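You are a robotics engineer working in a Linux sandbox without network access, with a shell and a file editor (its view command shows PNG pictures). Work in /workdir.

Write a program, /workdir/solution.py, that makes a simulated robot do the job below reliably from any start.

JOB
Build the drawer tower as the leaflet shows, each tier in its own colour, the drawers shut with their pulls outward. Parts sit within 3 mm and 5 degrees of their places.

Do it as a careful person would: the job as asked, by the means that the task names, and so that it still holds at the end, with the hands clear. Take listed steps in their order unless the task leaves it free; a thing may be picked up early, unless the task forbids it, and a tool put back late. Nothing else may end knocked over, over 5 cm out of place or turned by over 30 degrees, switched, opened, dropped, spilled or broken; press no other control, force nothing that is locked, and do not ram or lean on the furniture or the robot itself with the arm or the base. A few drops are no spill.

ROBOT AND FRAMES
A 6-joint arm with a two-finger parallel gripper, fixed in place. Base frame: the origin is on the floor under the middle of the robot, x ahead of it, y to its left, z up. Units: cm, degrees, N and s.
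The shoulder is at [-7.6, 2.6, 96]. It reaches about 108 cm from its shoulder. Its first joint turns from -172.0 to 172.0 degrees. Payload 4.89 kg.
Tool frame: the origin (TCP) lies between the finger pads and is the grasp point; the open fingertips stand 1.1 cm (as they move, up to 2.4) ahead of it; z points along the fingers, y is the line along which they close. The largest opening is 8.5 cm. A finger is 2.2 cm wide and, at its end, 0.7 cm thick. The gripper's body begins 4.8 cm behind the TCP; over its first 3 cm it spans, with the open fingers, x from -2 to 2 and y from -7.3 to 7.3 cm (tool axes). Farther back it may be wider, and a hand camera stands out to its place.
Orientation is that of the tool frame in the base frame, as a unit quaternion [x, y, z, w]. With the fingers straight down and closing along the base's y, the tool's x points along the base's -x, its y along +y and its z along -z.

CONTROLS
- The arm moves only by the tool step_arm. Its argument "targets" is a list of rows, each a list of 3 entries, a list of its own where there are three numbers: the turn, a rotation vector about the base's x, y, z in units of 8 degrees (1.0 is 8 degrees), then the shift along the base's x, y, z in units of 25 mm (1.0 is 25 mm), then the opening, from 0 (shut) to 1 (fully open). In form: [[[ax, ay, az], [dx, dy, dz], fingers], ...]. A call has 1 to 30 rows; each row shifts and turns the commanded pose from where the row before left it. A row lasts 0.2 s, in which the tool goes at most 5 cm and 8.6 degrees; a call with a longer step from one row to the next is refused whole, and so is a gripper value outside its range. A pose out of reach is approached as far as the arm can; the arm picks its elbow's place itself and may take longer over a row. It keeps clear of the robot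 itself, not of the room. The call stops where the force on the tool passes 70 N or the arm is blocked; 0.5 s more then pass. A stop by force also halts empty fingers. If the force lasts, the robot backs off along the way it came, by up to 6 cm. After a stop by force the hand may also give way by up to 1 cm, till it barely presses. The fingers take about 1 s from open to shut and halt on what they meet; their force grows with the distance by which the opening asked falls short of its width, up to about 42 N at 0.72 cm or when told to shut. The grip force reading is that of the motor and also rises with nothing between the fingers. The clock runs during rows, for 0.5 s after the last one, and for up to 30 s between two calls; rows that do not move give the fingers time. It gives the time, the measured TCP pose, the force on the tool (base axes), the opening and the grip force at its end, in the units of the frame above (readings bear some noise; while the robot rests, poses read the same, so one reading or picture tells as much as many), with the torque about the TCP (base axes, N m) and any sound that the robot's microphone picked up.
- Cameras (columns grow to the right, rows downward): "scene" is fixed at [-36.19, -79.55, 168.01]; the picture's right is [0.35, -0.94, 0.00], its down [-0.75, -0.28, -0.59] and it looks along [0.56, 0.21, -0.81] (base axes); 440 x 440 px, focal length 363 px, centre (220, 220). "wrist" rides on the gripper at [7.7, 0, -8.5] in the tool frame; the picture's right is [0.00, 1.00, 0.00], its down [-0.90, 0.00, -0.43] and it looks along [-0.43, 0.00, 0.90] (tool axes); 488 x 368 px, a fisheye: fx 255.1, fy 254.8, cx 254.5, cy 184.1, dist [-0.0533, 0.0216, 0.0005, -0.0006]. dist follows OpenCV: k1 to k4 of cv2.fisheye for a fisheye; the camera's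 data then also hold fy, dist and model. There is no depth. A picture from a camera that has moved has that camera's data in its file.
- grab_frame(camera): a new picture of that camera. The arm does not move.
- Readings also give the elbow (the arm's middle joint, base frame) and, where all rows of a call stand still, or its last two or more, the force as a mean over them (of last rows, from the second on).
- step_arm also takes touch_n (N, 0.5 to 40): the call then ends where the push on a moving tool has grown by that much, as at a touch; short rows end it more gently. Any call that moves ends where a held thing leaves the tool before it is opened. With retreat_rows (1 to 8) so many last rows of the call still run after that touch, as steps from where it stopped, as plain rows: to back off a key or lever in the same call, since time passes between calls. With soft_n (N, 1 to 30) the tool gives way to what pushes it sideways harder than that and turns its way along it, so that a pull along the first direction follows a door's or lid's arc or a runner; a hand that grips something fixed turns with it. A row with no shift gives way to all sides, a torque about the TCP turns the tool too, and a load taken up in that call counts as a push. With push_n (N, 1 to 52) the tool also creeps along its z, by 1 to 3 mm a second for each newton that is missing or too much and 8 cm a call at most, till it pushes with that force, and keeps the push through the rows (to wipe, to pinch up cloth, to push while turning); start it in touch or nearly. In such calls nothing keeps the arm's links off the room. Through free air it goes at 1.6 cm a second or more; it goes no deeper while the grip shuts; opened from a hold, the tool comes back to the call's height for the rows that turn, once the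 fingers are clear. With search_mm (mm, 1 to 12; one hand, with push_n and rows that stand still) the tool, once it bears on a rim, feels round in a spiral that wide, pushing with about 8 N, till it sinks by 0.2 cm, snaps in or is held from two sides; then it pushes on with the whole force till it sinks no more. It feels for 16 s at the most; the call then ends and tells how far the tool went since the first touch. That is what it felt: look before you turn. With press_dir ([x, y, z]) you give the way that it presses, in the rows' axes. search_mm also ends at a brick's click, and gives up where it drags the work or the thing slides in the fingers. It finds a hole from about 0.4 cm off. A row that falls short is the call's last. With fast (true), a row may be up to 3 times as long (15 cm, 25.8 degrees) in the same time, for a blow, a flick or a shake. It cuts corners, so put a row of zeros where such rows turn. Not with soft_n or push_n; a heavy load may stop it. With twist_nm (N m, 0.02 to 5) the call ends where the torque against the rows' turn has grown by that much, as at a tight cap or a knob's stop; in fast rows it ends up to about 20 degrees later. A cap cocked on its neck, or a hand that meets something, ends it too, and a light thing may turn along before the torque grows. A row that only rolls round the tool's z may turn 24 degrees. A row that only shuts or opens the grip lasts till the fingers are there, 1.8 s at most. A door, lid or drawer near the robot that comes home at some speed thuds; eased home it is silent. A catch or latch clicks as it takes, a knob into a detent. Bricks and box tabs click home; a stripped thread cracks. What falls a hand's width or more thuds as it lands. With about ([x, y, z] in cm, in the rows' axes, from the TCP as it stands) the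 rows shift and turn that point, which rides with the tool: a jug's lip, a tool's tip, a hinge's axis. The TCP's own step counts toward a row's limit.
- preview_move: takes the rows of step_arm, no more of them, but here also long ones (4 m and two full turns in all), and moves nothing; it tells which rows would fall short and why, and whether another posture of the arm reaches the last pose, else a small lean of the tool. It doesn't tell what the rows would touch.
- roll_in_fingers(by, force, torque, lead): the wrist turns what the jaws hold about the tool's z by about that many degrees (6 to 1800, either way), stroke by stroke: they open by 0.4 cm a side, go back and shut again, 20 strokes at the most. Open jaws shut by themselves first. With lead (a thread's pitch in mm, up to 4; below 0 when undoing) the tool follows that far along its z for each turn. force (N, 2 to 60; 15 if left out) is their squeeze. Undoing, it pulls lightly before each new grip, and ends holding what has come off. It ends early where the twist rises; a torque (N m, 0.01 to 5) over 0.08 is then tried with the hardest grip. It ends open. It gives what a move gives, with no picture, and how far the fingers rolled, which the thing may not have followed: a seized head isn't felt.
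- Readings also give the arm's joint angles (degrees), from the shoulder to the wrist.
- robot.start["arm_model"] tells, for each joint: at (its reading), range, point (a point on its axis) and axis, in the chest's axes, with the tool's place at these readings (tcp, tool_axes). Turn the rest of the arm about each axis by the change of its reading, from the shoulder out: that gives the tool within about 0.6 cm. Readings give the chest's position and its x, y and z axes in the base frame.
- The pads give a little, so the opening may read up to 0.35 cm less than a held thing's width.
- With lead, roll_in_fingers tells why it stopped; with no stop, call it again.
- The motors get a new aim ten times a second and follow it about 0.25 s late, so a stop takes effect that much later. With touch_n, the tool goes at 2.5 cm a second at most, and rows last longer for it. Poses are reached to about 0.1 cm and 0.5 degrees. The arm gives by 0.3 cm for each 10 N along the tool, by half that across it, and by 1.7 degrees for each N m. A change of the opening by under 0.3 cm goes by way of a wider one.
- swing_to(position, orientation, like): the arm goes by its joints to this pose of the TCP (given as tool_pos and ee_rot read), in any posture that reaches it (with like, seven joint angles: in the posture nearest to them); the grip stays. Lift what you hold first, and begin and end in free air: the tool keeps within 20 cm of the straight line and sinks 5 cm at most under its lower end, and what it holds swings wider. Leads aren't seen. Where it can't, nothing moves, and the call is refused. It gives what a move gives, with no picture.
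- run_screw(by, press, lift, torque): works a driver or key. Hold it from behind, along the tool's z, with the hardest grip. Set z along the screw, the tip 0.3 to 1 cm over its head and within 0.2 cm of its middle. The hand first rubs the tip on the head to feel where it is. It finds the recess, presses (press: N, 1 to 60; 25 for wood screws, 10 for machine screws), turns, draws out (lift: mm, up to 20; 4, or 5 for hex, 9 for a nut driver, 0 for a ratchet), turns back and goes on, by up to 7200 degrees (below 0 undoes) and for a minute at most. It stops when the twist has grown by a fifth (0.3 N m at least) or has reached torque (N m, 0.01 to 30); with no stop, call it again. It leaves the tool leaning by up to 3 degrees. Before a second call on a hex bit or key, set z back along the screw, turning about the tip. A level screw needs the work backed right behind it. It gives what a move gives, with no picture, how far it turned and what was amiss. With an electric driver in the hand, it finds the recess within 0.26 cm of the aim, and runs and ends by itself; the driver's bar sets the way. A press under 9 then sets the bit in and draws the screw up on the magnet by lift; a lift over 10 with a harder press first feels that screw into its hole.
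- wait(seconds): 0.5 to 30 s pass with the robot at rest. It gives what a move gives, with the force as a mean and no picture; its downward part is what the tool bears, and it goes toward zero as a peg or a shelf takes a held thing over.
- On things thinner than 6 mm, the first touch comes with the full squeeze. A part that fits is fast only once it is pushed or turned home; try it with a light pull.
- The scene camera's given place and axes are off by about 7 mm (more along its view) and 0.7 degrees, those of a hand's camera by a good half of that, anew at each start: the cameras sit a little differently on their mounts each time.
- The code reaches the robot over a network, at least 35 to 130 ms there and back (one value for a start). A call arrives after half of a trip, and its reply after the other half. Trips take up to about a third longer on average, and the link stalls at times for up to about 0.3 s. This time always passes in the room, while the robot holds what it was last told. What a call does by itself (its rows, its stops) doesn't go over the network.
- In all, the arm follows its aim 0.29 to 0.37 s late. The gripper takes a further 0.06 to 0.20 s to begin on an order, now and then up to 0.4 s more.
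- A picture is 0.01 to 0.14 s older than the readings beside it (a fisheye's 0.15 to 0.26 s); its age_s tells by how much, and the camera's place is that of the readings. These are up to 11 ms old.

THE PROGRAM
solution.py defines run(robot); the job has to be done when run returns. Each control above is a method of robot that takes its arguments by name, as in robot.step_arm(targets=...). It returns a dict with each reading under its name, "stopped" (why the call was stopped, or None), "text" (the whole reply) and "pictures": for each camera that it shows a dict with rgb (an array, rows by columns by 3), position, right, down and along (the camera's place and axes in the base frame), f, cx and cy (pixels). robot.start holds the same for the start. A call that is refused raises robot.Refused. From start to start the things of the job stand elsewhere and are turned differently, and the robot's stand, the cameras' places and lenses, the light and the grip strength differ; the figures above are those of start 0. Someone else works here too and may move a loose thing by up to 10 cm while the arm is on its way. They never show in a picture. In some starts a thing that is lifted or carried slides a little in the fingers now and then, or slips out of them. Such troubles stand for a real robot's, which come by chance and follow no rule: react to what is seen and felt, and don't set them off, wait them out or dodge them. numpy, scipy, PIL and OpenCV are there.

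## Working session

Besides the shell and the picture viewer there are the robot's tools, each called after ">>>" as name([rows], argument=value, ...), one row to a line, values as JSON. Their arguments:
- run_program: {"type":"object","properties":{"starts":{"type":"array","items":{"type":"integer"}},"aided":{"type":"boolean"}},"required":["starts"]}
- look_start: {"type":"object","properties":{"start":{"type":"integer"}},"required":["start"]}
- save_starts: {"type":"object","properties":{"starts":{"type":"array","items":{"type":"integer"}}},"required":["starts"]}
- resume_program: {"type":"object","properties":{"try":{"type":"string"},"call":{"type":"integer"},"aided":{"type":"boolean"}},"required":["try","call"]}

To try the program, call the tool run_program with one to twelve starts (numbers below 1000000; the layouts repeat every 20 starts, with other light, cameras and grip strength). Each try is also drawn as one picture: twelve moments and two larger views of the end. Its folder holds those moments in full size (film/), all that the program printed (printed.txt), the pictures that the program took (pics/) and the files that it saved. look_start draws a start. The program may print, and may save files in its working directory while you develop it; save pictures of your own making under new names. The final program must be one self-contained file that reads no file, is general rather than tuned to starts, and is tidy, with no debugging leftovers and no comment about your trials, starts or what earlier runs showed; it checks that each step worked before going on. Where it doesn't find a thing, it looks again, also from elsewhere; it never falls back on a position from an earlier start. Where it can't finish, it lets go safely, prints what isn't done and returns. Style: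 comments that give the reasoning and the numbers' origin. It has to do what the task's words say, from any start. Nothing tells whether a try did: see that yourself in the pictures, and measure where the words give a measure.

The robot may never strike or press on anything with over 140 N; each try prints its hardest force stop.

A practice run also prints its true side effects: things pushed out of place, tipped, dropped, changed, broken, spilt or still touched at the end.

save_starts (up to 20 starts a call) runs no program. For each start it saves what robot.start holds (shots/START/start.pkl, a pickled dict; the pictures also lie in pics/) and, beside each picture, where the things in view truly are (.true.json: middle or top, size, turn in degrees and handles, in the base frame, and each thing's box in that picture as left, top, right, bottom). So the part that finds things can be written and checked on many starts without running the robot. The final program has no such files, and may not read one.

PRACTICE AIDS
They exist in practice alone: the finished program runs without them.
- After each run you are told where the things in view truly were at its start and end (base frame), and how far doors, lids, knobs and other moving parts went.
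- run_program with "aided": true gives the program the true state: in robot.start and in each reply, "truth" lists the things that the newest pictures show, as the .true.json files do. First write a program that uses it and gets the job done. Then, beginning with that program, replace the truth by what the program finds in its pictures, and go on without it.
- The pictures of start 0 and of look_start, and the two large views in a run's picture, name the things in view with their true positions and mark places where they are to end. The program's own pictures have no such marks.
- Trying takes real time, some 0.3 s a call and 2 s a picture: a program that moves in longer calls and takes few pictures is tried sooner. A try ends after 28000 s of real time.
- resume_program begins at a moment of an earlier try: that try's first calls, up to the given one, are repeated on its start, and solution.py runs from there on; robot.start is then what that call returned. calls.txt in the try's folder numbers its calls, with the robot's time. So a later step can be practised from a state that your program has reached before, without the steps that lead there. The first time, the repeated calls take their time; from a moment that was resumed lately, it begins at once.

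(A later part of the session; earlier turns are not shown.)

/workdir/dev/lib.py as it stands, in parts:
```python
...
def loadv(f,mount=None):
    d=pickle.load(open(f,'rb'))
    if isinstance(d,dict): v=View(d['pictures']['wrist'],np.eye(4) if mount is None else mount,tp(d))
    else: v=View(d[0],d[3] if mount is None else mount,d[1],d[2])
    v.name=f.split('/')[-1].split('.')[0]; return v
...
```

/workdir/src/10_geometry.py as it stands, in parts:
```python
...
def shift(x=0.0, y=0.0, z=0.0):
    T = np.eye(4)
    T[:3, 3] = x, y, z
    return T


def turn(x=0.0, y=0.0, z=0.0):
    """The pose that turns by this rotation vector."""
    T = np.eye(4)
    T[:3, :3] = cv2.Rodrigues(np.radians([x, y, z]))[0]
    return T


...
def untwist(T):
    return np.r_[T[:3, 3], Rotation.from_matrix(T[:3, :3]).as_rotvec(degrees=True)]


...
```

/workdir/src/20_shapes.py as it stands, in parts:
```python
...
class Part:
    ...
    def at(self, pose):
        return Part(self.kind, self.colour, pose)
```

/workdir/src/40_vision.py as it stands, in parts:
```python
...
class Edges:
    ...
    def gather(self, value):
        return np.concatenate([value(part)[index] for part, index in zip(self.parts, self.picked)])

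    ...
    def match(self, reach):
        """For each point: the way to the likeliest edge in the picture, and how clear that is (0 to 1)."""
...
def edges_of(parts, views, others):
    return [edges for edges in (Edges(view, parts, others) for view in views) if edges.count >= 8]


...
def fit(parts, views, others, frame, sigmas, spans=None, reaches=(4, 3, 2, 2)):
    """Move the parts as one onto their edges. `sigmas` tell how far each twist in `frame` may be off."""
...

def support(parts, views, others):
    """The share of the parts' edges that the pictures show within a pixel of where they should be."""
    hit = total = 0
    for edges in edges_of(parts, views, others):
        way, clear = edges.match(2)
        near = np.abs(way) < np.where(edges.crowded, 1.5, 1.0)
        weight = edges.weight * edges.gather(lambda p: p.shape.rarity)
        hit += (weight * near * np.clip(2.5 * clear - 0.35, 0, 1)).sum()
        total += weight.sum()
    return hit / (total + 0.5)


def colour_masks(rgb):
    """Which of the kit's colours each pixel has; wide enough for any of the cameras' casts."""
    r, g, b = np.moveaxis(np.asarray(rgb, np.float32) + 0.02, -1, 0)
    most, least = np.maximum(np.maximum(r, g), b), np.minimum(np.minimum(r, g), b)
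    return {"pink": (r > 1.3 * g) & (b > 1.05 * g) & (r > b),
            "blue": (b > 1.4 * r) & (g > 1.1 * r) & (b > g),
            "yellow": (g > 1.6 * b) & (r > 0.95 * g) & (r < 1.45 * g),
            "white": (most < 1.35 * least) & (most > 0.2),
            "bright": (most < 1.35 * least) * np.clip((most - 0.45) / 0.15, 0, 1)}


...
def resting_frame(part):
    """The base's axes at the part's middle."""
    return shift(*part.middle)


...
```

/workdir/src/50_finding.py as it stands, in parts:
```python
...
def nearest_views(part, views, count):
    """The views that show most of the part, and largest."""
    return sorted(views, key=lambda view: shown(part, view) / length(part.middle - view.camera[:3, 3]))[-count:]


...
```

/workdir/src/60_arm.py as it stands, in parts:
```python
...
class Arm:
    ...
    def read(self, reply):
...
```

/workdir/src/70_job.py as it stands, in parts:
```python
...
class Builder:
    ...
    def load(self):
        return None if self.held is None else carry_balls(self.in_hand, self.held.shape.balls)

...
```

```bash
cd /workdir && sed -n 260,480p src/70_job.py; cat dev/hook.py dev/e10.py dev/lib.py dev/ov.py
```

```text
            raise Trouble(f"the {parts[0]} is not seen where it was built")

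    def measure_tower(self, views, span=0.3):
        """The topmost plate and its sides count: each joint below them has a little play."""
        frame = [part for part in self.built if part.kind in ("base", "deck", "top", "side")]
        last = max(i for i, part in enumerate(frame) if part.kind != "side")
        self.measure_built(frame[last:] if frame[last].kind != "top" else frame[last - 3:], self.built, views, span)

    def datum(self, kind, views=None):
        """The tower's frame as the parts show it on which this kind is seated."""
        if views:
            self.measure_tower(views)
        if kind != "divider":
            return self.tower
        inside = [part for part in self.built if part.kind in ("wide drawer", "divider")]
        if views:
            self.measure_built(inside, [], views, 0.3)
        return inside[0].pose @ inverse(WIDE_PLACE)

    # --- Handling ---

    def pick(self, part, grip):
        arm = self.arm
        arm.set_fingers(max(grip.open, PEEP))
        self.go(self.hover_over(part, grip))
        if not self.refit(part, [self.look()]):
            raise Trouble(f"the {part} is no longer where it was")
        arm.set_fingers(grip.open)
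        above = shift(z=-2.5) @ self.hover_over(part, grip)
        arm.line(above, rest=1)
        arm.settle(above, within=0.1)
        way = between(arm.pose, part.pose @ grip.tool)[2]
        if not arm.line(shift(z=way) @ arm.aim, stride=0.5, rest=1, touch_n=5):
            arm.line(shift(z=5) @ arm.aim)
            raise Trouble(f"the fingers met something on their way down to the {part}")
        # The fingers centre the part and square it to themselves; in their own plane it stays as it was.
        off = untwist(inverse(arm.pose) @ part.pose @ grip.tool)
        self.in_hand = twist(off * (1, 0, 1, 0, 1, 0)) @ inverse(grip.tool)
        arm.set_fingers(0)
        arm.follow([], 2)
        log("  gripped", arm.gap, arm.reply["finger_force"], arm.force, off)
        self.loose.remove(part)
        self.vacated.append(part.at(part.pose))
        self.held, self.grip = part, grip
        arm.line(shift(z=LIFT[part.kind]) @ arm.aim, stride=1.0, rest=2)
        log("  lifted", arm.gap, arm.force, arm.stopped, arm.heard)
        self.measure_held(self.look())

    def release(self):
        arm, part = self.arm, self.held
        part.pose = arm.pose @ self.in_hand
        arm.set_fingers(self.grip.width + LET_GO)
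        arm.follow([], 1)
        self.held = None
        return part

    def rise_from(self, part):
        """Straight up out of the part, to where it can be seen between the fingers."""
        arm = self.arm
        arm.line(shift(z=between(arm.pose, self.hover_over(part, self.grip))[2] + 1) @ arm.aim, stride=1.0)
        arm.set_fingers(WIDEST if self.paths.room(arm.pose, WIDEST, self.things()) > 0.8 else arm.opening)
        arm.follow([], 1)
        return self.look()

    def lower(self, depth, force):
        """Down by up to this much, till the push has grown by `force`; then ease off again."""
        arm = self.arm
        touched = not arm.line(shift(z=-depth) @ arm.aim, stride=0.2 if depth < 2.5 else 0.35, touch_n=force)
        log("  lowered", (arm.stopped or "")[:40], arm.force, arm.heard)
        return touched

    def set_down(self, goal):
        """Put the held part on the table or a tray, by feel."""
        self.go(shift(z=TRAY + 0.7) @ goal @ inverse(self.in_hand))
        self.lower(TRAY + 1.2, 2.5)
        part = self.release()
        height = underside(part) - TABLE
        part.pose = shift(*part.pose[:2, 3], goal[2, 3] + (TRAY if height > TRAY / 2 else 0)) @ turn(z=yaw_of(part.pose))
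        self.loose.append(part)
        if not self.refit(part, [self.rise_from(part)]):
            raise Trouble(f"the {part} does not stand where it was put")

    def seat(self, place):
        """Lower the held part into its place in the tower."""
        arm, kind = self.arm, self.held.kind
        lead = LEAD_IN[kind]

        def tool_for(datum, height):
            return shift(z=height) @ datum @ place @ inverse(self.in_hand)

        # The back wall leaves a side and the wide drawer only 1 mm, so they come down away from it.
        outboard = shift(0.6 * np.sign(place[0, 3]) if kind == "side" else 0)
        ahead = shift(y=-0.7 if kind == "wide drawer" else 0)
        self.go(tool_for(self.datum(kind) @ outboard @ ahead, lead + 1.2))
        for aside in ((0, 0), (0, 0), (0.12, 0), (-0.12, 0), (0, 0.12), (0, -0.12)):
            view = self.look()
            self.measure_held(view)
            datum = self.datum(kind, [view])
            ready = tool_for(datum @ shift(*aside) @ ahead, lead + 0.3)
            arm.line(ready, stride=0.5, rest=1)
            arm.settle(ready)
            log("  settled", between(ready, arm.pose))
            if kind != "wide drawer":
                self.lower(lead + 0.3 + 0.6, 4)
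            elif not self.lower(lead - 0.3, 2):
                arm.line(shift(*0.7 * datum[:3, 1]) @ arm.aim, stride=0.15, rest=1, touch_n=2)
                log("  slid", arm.stopped, untwist(inverse(datum @ place) @ arm.pose @ self.in_hand))
                self.lower(1.2, 3)
            error = untwist(inverse(datum @ place) @ arm.pose @ self.in_hand)
            log("  seat", error, arm.gap)
            if error[2] < 0.35:
                break
            arm.line(tool_for(datum @ ahead, lead + 0.8), stride=0.5, rest=2)
        else:
            raise Trouble(f"the {self.held} does not go into its place")
        part = self.release()
        part.pose = datum @ place
        self.built.append(part)
        self.check_built(part, place, [self.rise_from(part)])

    def check_built(self, part, place, views):
        datum = self.datum(part.kind, views)
        trial = part.at(datum @ place)
        fit([trial], views, self.things(part), trial.pose, (0.3, 0.3, 0.1, 1, 1, 2), (0.3, 0.6, 0, 0, 0, 1.5))
        error = untwist(inverse(datum @ place) @ trial.pose)
        log("  check", views[0].id, part, round(judge(trial, views, self.things(part)), 2), error)
        if "drawer" in part.kind:
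            part.pose = datum @ place @ twist(error * (1, 1, 0, 0, 0, 1))

    def slide_in(self, place):
        """Put the held drawer most of the way into its opening, and let go."""
        arm, grip = self.arm, self.grip
        out = self.left_out(grip, self.tower @ place, self.things())

        def tool_for(way_out):      # 0.22 cm up is midway between floor and ceiling
            return self.tower @ place @ shift(0, -way_out, 0.22) @ inverse(self.in_hand)

        self.go(tool_for(11))
        view = self.look()
        self.measure_held(view)
        self.measure_tower([view])
        arm.line(tool_for(10), stride=0.5, rest=1)
        arm.settle(tool_for(10), upright=0.06)
        log("  settled", between(tool_for(10), arm.pose))
        way = self.tower[:3, 1]
        for depth, stride in ((1.6, 0.15), (10 - out - 1.6, 0.4)):
            done = arm.line(shift(*way * depth) @ arm.aim, stride=stride, touch_n=2.5)
            log("  slid", done, untwist(inverse(self.tower @ place) @ arm.pose @ self.in_hand), arm.force)
            if not done:
                raise Trouble(f"the {self.held} caught on the tower")
        arm.line(shift(z=-0.15) @ arm.aim)
        part = self.release()
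        part.pose = self.tower @ place @ shift(y=-out)
        self.built.append(part)
        arm.line(shift(*way * -4.5) @ arm.aim, stride=1.0)
        self.shut(part, place)

    def shut(self, drawer, place):
        """Push on the drawer's pull with the shut fingers until it is home."""
        arm = self.arm
        out = -untwist(inverse(self.tower @ place) @ drawer.pose)[1]
        # The front edge of the fingertips passes 0.4 cm under the pull, which ends 5.97 cm from the middle.
        home = self.tower @ place @ shift(0, -5.97 + 0.1, 1.88) @ pointing(90, 15) @ shift(1.1, 0, -tip_ahead(0))
        way = self.tower[:3, 1]
        start = shift(*way * -(out + 0.8)) @ home
        arm.line(shift(*way * -0.7) @ start, stride=1.5)
        arm.set_fingers(0)
        arm.line(shift(*way * -0.5) @ home, stride=0.4, touch_n=3)
        log("  pushed", arm.stopped, untwist(inverse(home) @ arm.pose), arm.force)
        arm.line(shift(*way * 0.8) @ arm.aim, stride=0.08, touch_n=1.2)
        log("  pushed", (arm.stopped or "")[:30], between(home, arm.pose)[:3] @ way, arm.force, arm.heard)
        arm.line(shift(*way * -5) @ shift(z=1) @ arm.aim, stride=1.0)
        drawer.pose = self.tower @ place
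        arm.set_fingers(WIDEST)
        arm.follow([], 1)
        self.check_built(drawer, place, [self.look()])

    # --- The steps ---

    def site_base(self, base):
        """Stand the base where it faces the robot, as far as may be from the parts that come last."""
        late = np.array([part.middle for part in self.loose if part.kind in ("small drawer", "cup")])

        def crowding(pose):
            return np.maximum(0, 24 - np.linalg.norm(late - pose[:3, 3], axis=1)).sum() / 4

        for site in itertools.islice(self.open_places(base, crowding), 40):
            plan = self.plan([base], site, self.can_lower)
            if plan:
                self.pick(*plan[:2])
                self.set_down(site)
                self.loose.remove(base)
                self.built.append(base)
                return
        raise Trouble("there is no free place for the base")

    def restage(self, parts, goal):
        """No grip serves both ends, so first stand the part in the open, turned to suit."""
        for spot in itertools.islice(self.open_places(parts[0], lambda pose: -min(25, length(pose[:2, 3] - goal[:2, 3])) / 2), 60):
            if self.plan([parts[0].at(spot)], goal, self.can_build, but=parts[:1]):
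                plan = self.plan(parts, spot, self.can_lower)
                if plan:
                    self.pick(*plan[:2])
                    return self.set_down(plan[2])
        raise Trouble(f"the {parts[0]} cannot be reached")

    def add(self, kind, colour, place):
        parts = [part for part in self.loose if (part.kind, part.colour) == (kind, colour)]
        if kind == "base":
            return self.site_base(parts[0])
        goal = self.datum(kind) @ place
        plan = self.plan(parts, goal, self.can_build)
        if plan is None:
            self.restage(parts, goal)
            plan = self.plan(parts, goal, self.can_build)
        part, grip, way = plan
        log("plan", part, round(grip.cost, 1), self.kinematics.joints(part.pose @ grip.tool), self.kinematics.joints(way @ grip.tool))
        self.pick(part, grip)
        (self.slide_in if kind == "small drawer" else self.seat)(place @ inverse(goal) @ way)


import pickle, os, time as _time
np.set_printoptions(precision=2,suppress=True,linewidth=170)
_look=Builder.look; _n=[0]
def _l(self):
    v=_look(self); _n[0]+=1
    pickle.dump((v.lens,v.tool,self.arm.gap,self.arm.mount.copy(),[(p.kind,p.colour,p.pose) for p in self.things()+([self.held] if self.held else [])]),open('v%03d.pk'%_n[0],'wb')); v.id=_n[0]
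    return v
Builder.look=_l
class Counted:
    def __init__(s,r,n=0): s.r=r; s.n=n; s.start=r.start; s.Refused=r.Refused
    def __getattr__(s,k):
        f=getattr(s.r,k)
        def g(**a):
            s.n+=1; return f(**a)
        return g
class _P(pickle.Pickler):
    def persistent_id(s,o):
        if isinstance(o,Counted): return 'robot'
        if isinstance(o,Shape): return [k for k,v in SHAPES.items() if v is o][0]
        if isinstance(o,type) and o.__name__ in globals() and globals()[o.__name__] is o: return 'class '+o.__name__
        if isinstance(o,np.ndarray) and o.dtype==np.float32 and o.ndim==3: return 'image'
def save_state(b,name):
    _P(open(name,'wb')).dump((b,_n[0],b.robot.n))
def load_state(name,robot):
    r=Counted(robot)
    class U(pickle.Unpickler):
        def persistent_load(s,k):
            return r if k=='robot' else None if k=='image' else globals()[k[6:]] if k.startswith('class ') else SHAPES[k]
    b,_n[0],r.n=U(open(name,'rb')).load()
    for v in b.views: v.image=View(v.lens,v.mount).image
    return b
RESUME=None
def run(robot):
    if RESUME: b=load_state(RESUME,robot)
    else:
        b=Builder(Counted(robot)); b.take_stock()
    arm=b.arm
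    try:
        for i,step in enumerate(STEPS):
            if i<len(b.built): continue
            save_state(b,'s%02d.st'%i)
            for attempt in range(3):
                log('STEP',i,step[:2],arm.reply['time'],'call',b.robot.n)
                try:
                    b.add(*step); break
                except Trouble as t:
                    log('TROUBLE',t)
                    if b.held or attempt==2 or len(b.built)>i: raise
                    b.look_around(arm.pose[:3,3])
    except Trouble as t:
        print('TROUBLE',t)
    print('cpu',_time.process_time())
import os; os.environ['OMP_NUM_THREADS']='1'; os.environ['OPENBLAS_NUM_THREADS']='1'
import pickle,glob,json,time,sys
for _f in sorted(glob.glob('/workdir/src/*.py')): exec(compile(open(_f).read(),_f,'exec'))
np.set_printoptions(precision=2,suppress=True,linewidth=170)
def tp(r):
    T=shift(*r['tool_pos']); T[:3,:3]=Rotation.from_quat(r['ee_rot']).as_matrix(); return T
def loadv(f,mount=None):
    d=pickle.load(open(f,'rb'))
    if isinstance(d,dict): v=View(d['pictures']['wrist'],np.eye(4) if mount is None else mount,tp(d))
    else: v=View(d[0],d[3] if mount is None else mount,d[1],d[2])
    v.name=f.split('/')[-1].split('.')[0]; return v
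def ray(v,u,w):
    c=v.lens; K=np.array([[c['f'],0,c['cx']],[0,c['fy'],c['cy']],[0,0,1]])
    x=cv2.fisheye.undistortPoints(np.array([[[u,w]]],float),K,np.array(c['dist']))[0,0]; r=v.camera[:3,:3]@[x[0],x[1],1]; return v.camera[:3,3],r/length(r)
def tri(rs):
    A=sum(np.eye(3)-np.outer(r,r) for o,r in rs); b=sum((np.eye(3)-np.outer(r,r))@o for o,r in rs); return np.linalg.solve(A,b)
def overlay(v,parts,sc=2,others=(),hand=False):
    im=cv2.resize(v.lens['rgb'][...,::-1],None,fx=sc,fy=sc,interpolation=cv2.INTER_CUBIC)
    for p in parts:
        e=Edges(v,[p],[q for q in [*parts,*others] if q is not p])
        if e.count:
            way,w=e.residuals(2)
            for u,ww in zip(e.uv,w/e.weight.clip(.01)): cv2.circle(im,tuple(np.round(((u+.5)*sc-.5)*16).astype(int)),12,(0,255,0) if ww>.5 else (0,200,255),-1,cv2.LINE_AA,4)
    if hand:
        for lo,hi in v.hand-[[[-.12],[.12]]]:
            uv,ok=v.project(carry(v.tool,np.array(list(itertools.product(*zip(lo,hi))))))
            cv2.polylines(im,[cv2.convexHull((uv*sc).astype(np.int32))],True,(0,0,255),1)
    cv2.putText(im,getattr(v,'name',''),(3,14),0,.5,(0,255,255),1)
    return im
def grid(ims,cols,out='/workdir/v/a.png'):
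    ims=list(ims)
    while len(ims)%cols: ims.append(np.zeros_like(ims[0]))
    cv2.imwrite(out,np.vstack([np.hstack(ims[i:i+cols]) for i in range(0,len(ims),cols)]))
# python dev/ov.py RUN ids... [-s scale] [-c cols] [-n no overlay]
exec(open('/workdir/dev/lib.py').read())
a=sys.argv[1:]; d=glob.glob('/workdir/runs/%s_*'%a.pop(0))[0]; sc=2; cols=2; plain=False; crop=None; ids=[]
while a:
    k=a.pop(0)
    if k=='-s': sc=float(a.pop(0))
    elif k=='-c': cols=int(a.pop(0))
    elif k=='-n': plain=True
    elif k=='-k': crop=[int(x) for x in a.pop(0).split(',')]
    else: ids.append(int(k))
ims=[]
for i in ids:
    f='%s/v%03d.pk'%(d,i); v=loadv(f); ps=[Part(*p) for p in pickle.load(open(f,'rb'))[4] if p[0]!='leaflet']
    im=overlay(v,[] if plain else ps,sc)
    if crop: im=im[int(crop[1]*sc):int(crop[3]*sc),int(crop[0]*sc):int(crop[2]*sc)]
    ims.append(im)
grid(ims,cols)
```

View /workdir/start0/pics/000_scene.png

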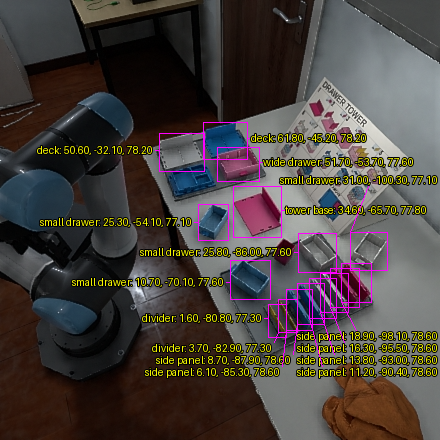

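```bash
cd /workdir && ls runs | tail -5; ls runs/022_start12 | grep -v '^v' | tr '\n' ' '; tail -60 runs/022_start12/log.txt; ls shots | tr '\n' ' '
```

```text
018_start12
019_start12
020_start12
021_start12
022_start12
calls.txt film film.png log.txt pics printed.txt s00.st s01.st s02.st s03.st s04.st s05.st s06.st s07.st s08.st s09.st s10.st s11.st s12.st s13.st solution.py plan blue deck 0.0 [-34.24  49.35  69.01 118.35  90.    15.47] [-64.73  36.49  75.46 111.94  90.    79.28]
  refit blue deck 0.97 [-0.01  0.    0.01 -0.   -0.    0.08]
  gripped 0.38 25.0 [-0.06  0.35  0.32] [-0.02 -0.02 -0.   -0.1   0.05 -0.05]
  lifted 0.38 [-0.16  0.05 -0.91] None 
  in hand 50 [0.93 0.9 ]  [ 0.01  0.   -0.06 -0.21 -0.03 -0.01] [-0.04 -0.03 -0.01 -0.14 -0.    0.03]
  in hand 51 [0.89 0.91]  [ 0.01  0.   -0.04 -0.15 -0.04 -0.02] [-0.   -0.01 -0.02 -0.31 -0.03 -0.02]
  built white deck 0.72 [ 0.01  0.    0.   -0.   -0.   -0.1 ] +- [0.03 0.06 0.38]
  settled [-0.01 -0.03 -0.07 -0.19 -0.01  0.03]
  lowered stopped in row 7: the force on the tool  [-0.4 -0.9 -0.6] 
  seat [ 0.03  0.05  0.06  0.16 -0.11  0.03] 0.38
  built blue deck 0.93 [ 0.05  0.01  0.01  0.   -0.   -0.05] +- [0.02 0.01 0.13]
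  check 52 blue deck 0.92 [-0.01  0.02  0.03  0.23 -0.13  0.06]
STEP 10 ('side', 'blue') 465.5 call 277
plan blue side 0.0 [-92.05  46.29  74.63 120.91  90.    42.94] [-60.    30.66  84.83 115.49  90.    -5.84]
  refit blue side 0.78 [ 0.1   0.06  0.    0.    0.   -0.1 ]
  gripped 0.88 27.9 [0.09 0.   0.39] [ 0.01 -0.06  0.05 -0.17 -0.19  0.11]
  lifted 0.88 [ 0.03  0.11 -0.15] None 
  in hand 54 [0.6  0.73]  [-0.01 -0.   -0.08  0.07  0.43 -0.01] [-0.06  0.01  0.04  0.11 -0.21  0.04]
  in hand 55 [0.67 0.65]  [ 0.01 -0.   -0.03  0.13 -0.19  0.01] [-0.03  0.01  0.04  0.21 -0.25  0.09]
  built blue deck 0.84 [-0.01  0.03  0.01 -0.   -0.    0.27] +- [0.02 0.02 0.14]
  settled [ 0.01 -0.01  0.1  -0.11  0.17  0.21]
  lowered stopped in row 7: the force on the tool  [-0.2  0.4  0.4] 
  seat [-0.01 -0.03  0.04  0.04 -0.05  0.21] 0.88
  built blue deck 0.88 [ 0.02  0.03  0.02  0.   -0.   -0.07] +- [0.01 0.02 0.14]
  check 56 blue side 0.76 [-0.04 -0.04  0.02 -0.16  0.24 -0.41]
STEP 11 ('side', 'blue') 502.4 call 301
plan blue side 0.0 [-90.11  49.95  67.59 117.54  90.    44.92] [-70.98  30.75  84.63 115.38  90.   -17.02]
  refit blue side 0.82 [ 0.1   0.06  0.   -0.    0.   -0.02]
  gripped 0.89 28.4 [0.26 0.1  0.09] [ 0.03  0.01 -0.03  0.04 -0.11  0.18]
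  lifted 0.89 [0.02 0.2  0.  ] None 
  in hand 58 [0.63 0.69]  [ 0.01  0.   -0.04  0.05  0.03  0.01] [ 0.02 -0.02 -0.04  0.04 -0.13  0.12]
  in hand 59 [0.79 0.79]  [ 0.01 -0.   -0.02  0.04  0.29  0.  ] [ 0.01 -0.01 -0.04  0.09 -0.11  0.09]
  built blue deck 0.8 [-0.04 -0.03  0.01  0.    0.   -0.04] +- [0.02 0.02 0.17]
  settled [0.   0.02 0.   0.11 0.01 0.17]
  lowered stopped in row 8: the force on the tool  [-0.4 -0.5 -0.4] 
  seat [ 0.    0.01 -0.02  0.01  0.11  0.17] 0.89
  built blue deck 0.9 [ 0.02 -0.    0.01 -0.    0.    0.26] +- [0.01 0.02 0.15]
  check 60 blue side 0.84 [ 0.01  0.02  0.01  0.05 -0.03  0.21]
STEP 12 ('top', 'blue') 540.6 call 324
plan blue top 0.0 [-46.14  28.32 112.41 140.73  90.   -86.54] [-66.03  30.18  80.46 110.64  90.   -12.29]
  refit blue top 0.93 [ 0.01  0.05  0.01  0.    0.   -0.08]
  gripped 0.34 23.6 [-0.19  0.08  0.21] [ 0.03 -0.01  0.02 -0.04  0.11  0.07]
  lifted 0.34 [-0.39  0.1  -1.19] None 
  in hand 62 [0.93 0.93]  [ 0.    0.   -0.    0.01  0.05  0.  ] [ 0.   -0.02  0.01  0.11  0.18 -0.07]
  in hand 63 [0.91 0.91]  [ 0.    0.   -0.    0.01 -0.02  0.01] [-0.02 -0.01 -0.01  0.06  0.2  -0.08]
  built blue deck 0.88 [ 0.02  0.    0.    0.   -0.   -0.33] +- [0.1  0.01 0.29]
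  settled [-0.02  0.03 -0.03 -0.19 -0.19 -0.1 ]
  lowered stopped in row 7: the force on the tool  [ 1.7 -0.5 -0.1] 
  seat [ 0.01 -0.02  0.07  0.01  0.04 -0.1 ] 0.34
  built blue deck 0.94 [ 0.02 -0.05  0.01 -0.    0.   -0.1 ] +- [0.01 0.01 0.07]
  check 64 blue top 0.93 [ 0.   -0.02  0.02 -0.29 -0.02 -0.01]
STEP 13 ('small drawer', 'white') 585.4 call 351
plan white small drawer 1.5 [-77.73  53.98  61.6  108.2   96.77 137.7 ] [-64.13  28.07 104.49 142.41  88.28  -9.81]
  refit white small drawer 0.69 [ 0.21 -0.01  0.04  0.   -0.    0.16]
  gripped 5.81 27.4 [ 0.15 -0.04  0.33] [-0.04 -0.07 -0.06  0.02  0.09 -0.23]
  lifted 5.81 [ 0.05 -0.19 -0.4 ] None 
  in hand 66 [0.54 0.61]  [-0.01 -0.    0.06 -0.14 -0.85 -0.  ] [-0.06 -0.02 -0.06 -0.01 -0.05  0.09]
  in hand 67 [0.61 0.62]  [-0.   -0.01 -0.01  0.25 -0.09 -0.13] [-0.12  0.01 -0.07 -0.   -0.08 -0.09]
  built blue deck 0.02 [ 0.   -0.1  -0.    0.   -0.    0.09] +- [0.28 0.26 1.93]
TROUBLE the blue deck is not seen where it was built
0 1 10 11 12 13 14 15 16 17 18 19 2 3 4 5 6 7 8 9 
```

```bash
cd /workdir && python dev/ov.py 022 64 65 66 67 -s 1.6 -c 2 -n && cat runs/022_start12/printed.txt | tail -5
```

```text
TROUBLE the blue deck is not seen where it was built
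cpu 55.024578467
```

View /workdir/v/a.png

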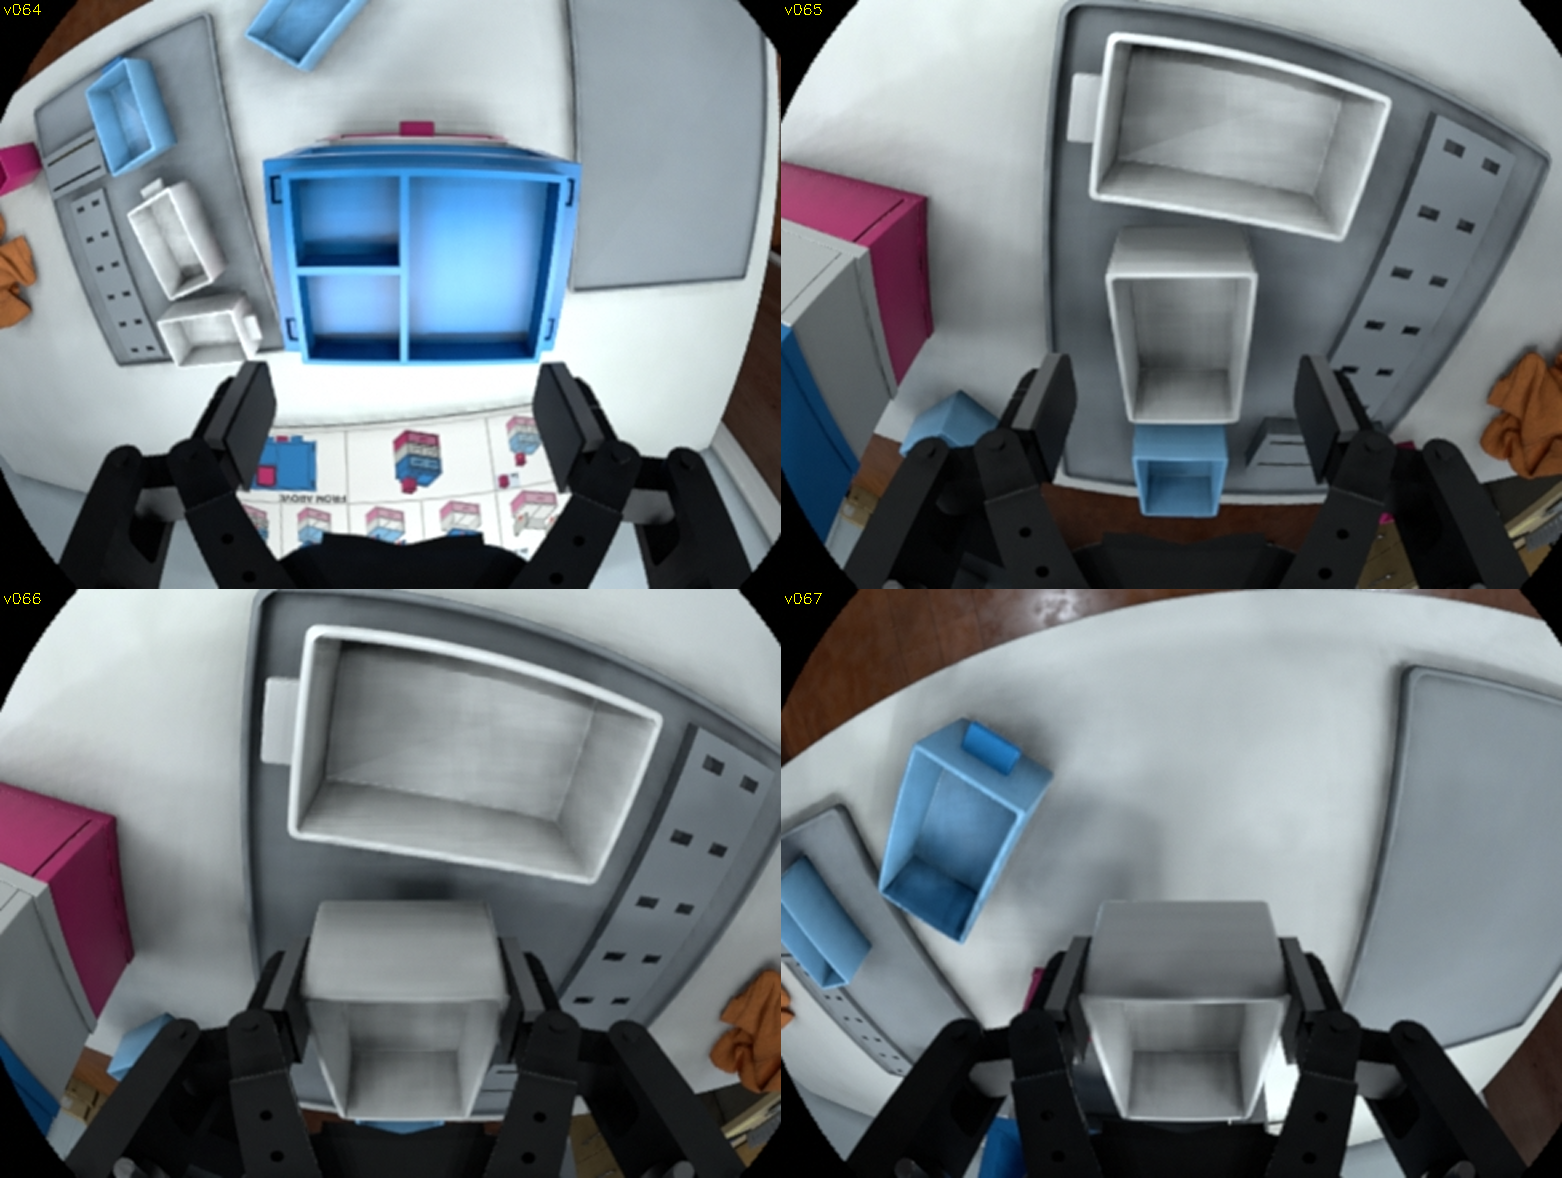

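```bash
cd /workdir && for d in runs/*; do echo -n "$d:$(ls $d | grep -c '^v.*pk') "; done; echo; cat dev/t9.py | head -50; ls runs/012*/ | head -40; cat shots/3/*/*.true.json 2>/dev/null | head -30; ls shots/3 shots/3/pics
```

```text
runs/002_start1:0 runs/003_start1:0 runs/004_start19:0 runs/005_start19:0 runs/006_start0:0 runs/006_start4:7 runs/006_start9:7 runs/007_start4:0 runs/007_start9:0 runs/008_start4:6 runs/009_start0:8 runs/009_start1:8 runs/009_start2:8 runs/009_start3:8 runs/009_start4:8 runs/009_start5:8 runs/009_start6:8 runs/009_start7:8 runs/009_start8:8 runs/009_start9:8 runs/010_start10:13 runs/010_start13:13 runs/010_start17:13 runs/011_start11:14 runs/012_start11:30 runs/013_start12:14 runs/014_start12:19 runs/015_start12:18 runs/016_start12:18 runs/017_start12:4 runs/018_start12:0 runs/019_start12:4 runs/020_start12:31 runs/021_start12:26 runs/022_start12:67 
exec(open('/workdir/dev/lib.py').read())
V={i:loadv('runs/012_start11/v%03d.pk'%i) for i in range(15,31)}
def z(i,x,y,w=50,h=70,sc=8):
    im=V[i].lens['rgb'][y:y+h,x:x+w,::-1].astype(float); im=(im-im.min())/(im.max()-im.min())*255
    return cv2.resize(im.astype(np.uint8),None,fx=sc,fy=sc,interpolation=cv2.INTER_CUBIC)
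grid([z(25,228,150),z(25,125,115),z(18,228,150),z(27,228,150)],4)
calls.txt
film.png
printed.txt
solution.py
v001.pk
v002.pk
v003.pk
v004.pk
v005.pk
v006.pk
v007.pk
v008.pk
v009.pk
v010.pk
v011.pk
v012.pk
v013.pk
v014.pk
v015.pk
v016.pk
v017.pk
v018.pk
v019.pk
v020.pk
v021.pk
v022.pk
v023.pk
v024.pk
v025.pk
v026.pk
v027.pk
v028.pk
v029.pk
v030.pk
{"time_s": 0.0, "things": [{"name": "tower base", "centre": [54.1, -67.6, 77.8], "size": [14.3, 10.0, 5.5], "yaw": 111.0, "tilt": 0, "foot_top_z": [75.0, 80.5], "box": [135, 189, 205, 250]}, {"name": "side panel", "centre": [35.1, -96.1, 78.6], "size": [0.9, 10.0, 6.0], "yaw": 129.0, "tilt": 0, "foot_top_z": [75.6, 81.6], "box": [193, 128, 214, 157]}, {"name": "side panel", "centre": [32.8, -93.3, 78.6], "size": [0.9, 10.0, 6.0], "yaw": 129.0, "tilt": 0, "foot_top_z": [75.6, 81.6], "box": [204, 130, 224, 160]}, {"name": "wide drawer", "centre": [67.2, -51.2, 77.6], "size": [12.0, 10.7, 4.2], "yaw": -46.0, "tilt": 0, "foot_top_z": [75.5, 79.7], "box": [88, 253, 166, 315]}, {"name": "divider", "centre": [21.6, -79.5, 77.3], "size": [0.3, 8.6, 3.7], "yaw": 129.0, "tilt": 0, "foot_top_z": [75.5, 79.2], "box": [263, 152, 277, 174]}, {"name": "divider", "centre": [19.7, -77.1, 77.3], "size": [0.3, 8.6, 3.7], "yaw": 129.0, "tilt": 0, "foot_top_z": [75.5, 79.2], "box": [273, 155, 287, 175]}, {"name": "deck", "centre": [64.6, -29.7, 78.2], "size": [14.3, 10.0, 5.3], "yaw": -46.0, "tilt": 0, "foot_top_z": [75.5, 80.8], "box": [122, 332, 223, 413]}, {"name": "side panel", "centre": [30.6, -90.5, 78.6], "size": [0.9, 10.0, 6.0], "yaw": 129.0, "tilt": 0, "foot_top_z": [75.6, 81.6], "box": [215, 133, 235, 164]}, {"name": "side panel", "centre": [28.3, -87.7, 78.6], "size": [0.9, 10.0, 6.0], "yaw": 129.0, "tilt": 0, "foot_top_z": [75.6, 81.6],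 "box": [226, 136, 246, 167]}, {"name": "small drawer", "centre": [36.4, -51.8, 77.1], "size": [5.8, 10.7, 4.2], "yaw": -76.0, "tilt": 0, "foot_top_z": [75.0, 79.2], "box": [239, 222, 288, 265]}, {"name": "small drawer", "centre": [41.2, -81.4, 77.6], "size": [5.8, 10.7, 4.2], "yaw": -136.0, "tilt": 0, "foot_top_z": [75.5, 79.7], "box": [178, 160, 221, 191]}, {"name": "deck", "centre": [76.6, -42.1, 78.2], "size": [14.3, 10.0, 5.3], "yaw": -46.0, "tilt": 0, "foot_top_z": [75.5, 80.8], "box": [40, 303, 139, 373]}, {"name": "side panel", "centre": [26.0, -84.9, 78.6], "size": [0.9, 10.0, 6.0], "yaw": 129.0, "tilt": 0, "foot_top_z": [75.6, 81.6], "box": [238, 139, 257, 169]}, {"name": "side panel", "centre": [23.7, -82.1, 78.6], "size": [0.9, 10.0, 6.0], "yaw": 129.0, "tilt": 0, "foot_top_z": [75.6, 81.6], "box": [250, 142, 268, 170]}, {"name": "small drawer", "centre": [32.9, -73.3, 77.6], "size": [5.8, 10.7, 4.2], "yaw": 129.0, "tilt": 0, "foot_top_z": [75.5, 79.7], "box": [225, 166, 260, 203]}, {"name": "small drawer", "centre": [27.4, -66.6, 77.6], "size": [5.8, 10.7, 4.2], "yaw": 129.0, "tilt": 0, "foot_top_z": [75.5, 79.7], "box": [255, 175, 291, 213]}]}{"time_s": 0.0, "things": [{"name": "tower base", "centre": [54.1, -67.6, 77.8], "size": [14.3, 10.0, 5.5], "yaw": 111.0, "tilt": 0, "foot_top_z": [75.0, 80.5], "box": [133, 284, 207, 328]}, {"name": "side panel", "centre": [35.1, -96.1, 78.6], "size": [0.9, 10.0, 6.0], "yaw": 129.0, "tilt": 0, "foot_top_z": [75.6, 81.6], "box": [25, 228, 66, 268]}, {"name": "side panel", "centre": [32.8, -93.3, 78.6], "size": [0.9, 10.0, 6.0], "yaw": 129.0, "tilt": 0, "foot_top_z": [75.6, 81.6], "box": [28, 221, 71, 262]}, {"name": "wide drawer", "centre": [67.2, -51.2, 77.6], "size": [12.0, 10.7, 4.2], "yaw": -46.0, "tilt": 0, "foot_top_z":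 [75.5, 79.7], "box": [224, 326, 271, 343]}, {"name": "divider", "centre": [21.6, -79.5, 77.3], "size": [0.3, 8.6, 3.7], "yaw": 129.0, "tilt": 0, "foot_top_z": [75.5, 79.2], "box": [58, 172, 95, 212]}, {"name": "divider", "centre": [19.7, -77.1, 77.3], "size": [0.3, 8.6, 3.7], "yaw": 129.0, "tilt": 0, "foot_top_z": [75.5, 79.2], "box": [63, 160, 102, 204]}, {"name": "deck", "centre": [64.6, -29.7, 78.2], "size": [14.3, 10.0, 5.3], "yaw": -46.0, "tilt": 0, "foot_top_z": [75.5, 80.8], "box": [288, 310, 359, 354]}, {"name": "side panel", "centre": [30.6, -90.5, 78.6], "size": [0.9, 10.0, 6.0], "yaw": 129.0, "tilt": 0, "foot_top_z": [75.6, 81.6], "box": [31, 214, 75, 255]}, {"name": "side panel", "centre": [28.3, -87.7, 78.6], "size": [0.9, 10.0, 6.0], "yaw": 129.0, "tilt": 0, "foot_top_z": [75.6, 81.6], "box": [35, 206, 80, 249]}, {"name": "small drawer", "centre": [36.4, -51.8, 77.1], "size": [5.8, 10.7, 4.2], "yaw": -76.0, "tilt": 0, "foot_top_z": [75.0, 79.2], "box": [206, 237, 254, 293]}, {"name": "small drawer", "centre": [41.2, -81.4, 77.6], "size": [5.8, 10.7, 4.2], "yaw": -136.0, "tilt": 0, "foot_top_z": [75.5, 79.7], "box": [76, 246, 114, 285]}, {"name": "deck", "centre": [76.6, -42.1, 78.2], "size": [14.3, 10.0, 5.3], "yaw": -46.0, "tilt": 0, "foot_top_z": [75.5, 80.8]}, {"name": "side panel", "centre": [26.0, -84.9, 78.6], "size": [0.9, 10.0, 6.0], "yaw": 129.0, "tilt": 0, "foot_top_z": [75.6, 81.6], "box": [39, 196, 87, 240]}, {"name": "side panel", "centre": [23.7, -82.1, 78.6], "size": [0.9, 10.0, 6.0], "yaw": 129.0, "tilt": 0, "foot_top_z": [75.6, 81.6], "box": [44, 178, 93, 232]}, {"name": "small drawer", "centre": [32.9, -73.3, 77.6], "size": [5.8, 10.7, 4.2], "yaw": 129.0, "tilt": 0, "foot_top_z": [75.5, 79.7], "box": [87, 212, 129, 262]}, {"name": "small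 drawer", "centre": [27.4, -66.6, 77.6], "size": [5.8, 10.7, 4.2], "yaw": 129.0, "tilt": 0, "foot_top_z": [75.5, 79.7], "box": [107, 186, 173, 242]}]}shots/3:
pics
start.pkl

shots/3/pics:
000_scene.json
000_scene.png
000_scene.true.json
000_wrist.json
000_wrist.png
000_wrist.true.json
```

```bash
cd /workdir && python - <<'E'
import re
p='src/40_vision.py'; s=open(p).read()
old=s[s.index('def support(parts'):s.index('def colour_masks')]
new='''def tally(parts, views, others):
    """How much of the parts' edges the pictures show within a pixel of its place, and how much they should."""
    hit = total = 0
    for edges in edges_of(parts, views, others):
        way, clear = edges.match(2)
        near = np.abs(way) < np.where(edges.crowded, 1.5, 1.0)
        weight = edges.weight * edges.gather(lambda p: p.shape.rarity)
        hit += (weight * near * np.clip(2.5 * clear - 0.35, 0, 1)).sum()
        total += weight.sum()
    return hit, total


def support(parts, views, others):
    hit, total = tally(parts, views, others)
    return hit / (total + 0.5)


'''
s=s.replace(old,new); open(p,'w').write(s)
E
cat > dev/t10.py <<'E'
exec(open('/workdir/dev/lib.py').read())
def truth(st):
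    out={}
    for f in glob.glob('/workdir/shots/%d/pics/*.true.json'%(st%20)):
        for t in json.load(open(f))['things']: out[tuple(t['centre'])]=t
    return list(out.values())
for run,st in (('022_start12',12),('012_start11',11),('010_start10',10),('010_start13',13),('010_start17',17)):
    fs=sorted(glob.glob('runs/%s/v*.pk'%run))[:13]
    d=pickle.load(open(sorted(glob.glob('runs/%s/v*.pk'%run))[min(13,len(glob.glob('runs/%s/v*.pk'%run))-1)],'rb'))
    mount=d[3].copy()
    V=[loadv(f,mount) for f in fs]
    T=truth(st); parts=[]
    for t in T:
        if t['name']=='small drawer':
            P=shift(t['centre'][0],t['centre'][1],t['foot_top_z'][0])@turn(z=t['yaw'])@shift(y=.66)
            parts.append(Part('small drawer','white',P))
    print(run,untwist(mount))
    for p in parts:
        oth=[q for q in parts if q is not p]
        near=nearest_views(p,V,6)
        fit([p],near,oth,resting_frame(p),(1,1,.3,1e-3,1e-3,6),(.6,.6,.3,0,0,4),(3,2,2))
        r=[]
        for v in near:
            a=tally([p],[v],oth); b=tally([p.at(p.pose@turn(z=180))],[v],oth)
            r.append((a[0]-.45*a[1])-(b[0]-.45*b[1]))
        print('  ',round(support([p],near,oth),2),np.round(r,1),round(sum(r),1))
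E
python dev/t10.py
```

```text
022_start12 [ 0.06 -0.11 -0.51 -0.39  0.27 -0.15]
   0.86 [ 2.5  0.7 -2.1  2.5  3.6  1.4] 8.5
   0.87 [0.6 1.6 2.4 3.4 2.2 3.2] 13.3
   0.91 [ 0.  -1.3  3.   0.8  2.8  3.6] 9.0
   0.86 [0.1 2.3 3.1 2.4 3.2 3.5] 14.6
012_start11 [-0.04 -0.11 -0.62 -0.42  0.65 -0.3 ]
   0.9 [2.9 2.9 2.5 2.5 2.5 2.4] 15.6
   0.88 [-1.6  2.9  3.   2.2  2.6  2.8] 11.8
   0.94 [2.5 2.6 3.6 2.  2.8 1.8] 15.5
   0.93 [1.3 0.9 2.9 2.9 3.  3.1] 14.1
010_start10 [0. 0. 0. 0. 0. 0.]
   0.82 [2.6 2.1 2.6 0.6 1.6 1.4] 10.8
   0.79 [ 2.2  1.8 -0.2  2.5  1.2  1.9] 9.3
   0.65 [-1.6  1.1 -0.5  1.1  0.9  1.4] 2.5
   0.69 [ 0.   1.6 -1.4  0.4  2.7  1.3] 4.6
010_start13 [0. 0. 0. 0. 0. 0.]
   0.74 [ 1.3  0.7  0.2  2.2 -1.1  3.1] 6.4
   0.73 [ 0.3 -2.6  0.4  0.9  1.   3.4] 3.4
   0.72 [-2.4  2.3  0.6  2.9  1.8  2.5] 7.6
   0.72 [ 0.6  2.  -2.5  1.3  1.9  2.8] 6.1
010_start17 [0. 0. 0. 0. 0. 0.]
   0.85 [ 0.   2.   1.4 -0.4  1.5  3.7] 8.1
   0.85 [0.5 0.2 1.9 1.9 0.5 1.7] 6.8
   0.83 [1.7 2.3 2.8 2.3 2.8 2.1] 13.8
   0.83 [0.9 1.3 0.4 3.  2.4 2.7] 10.7
```

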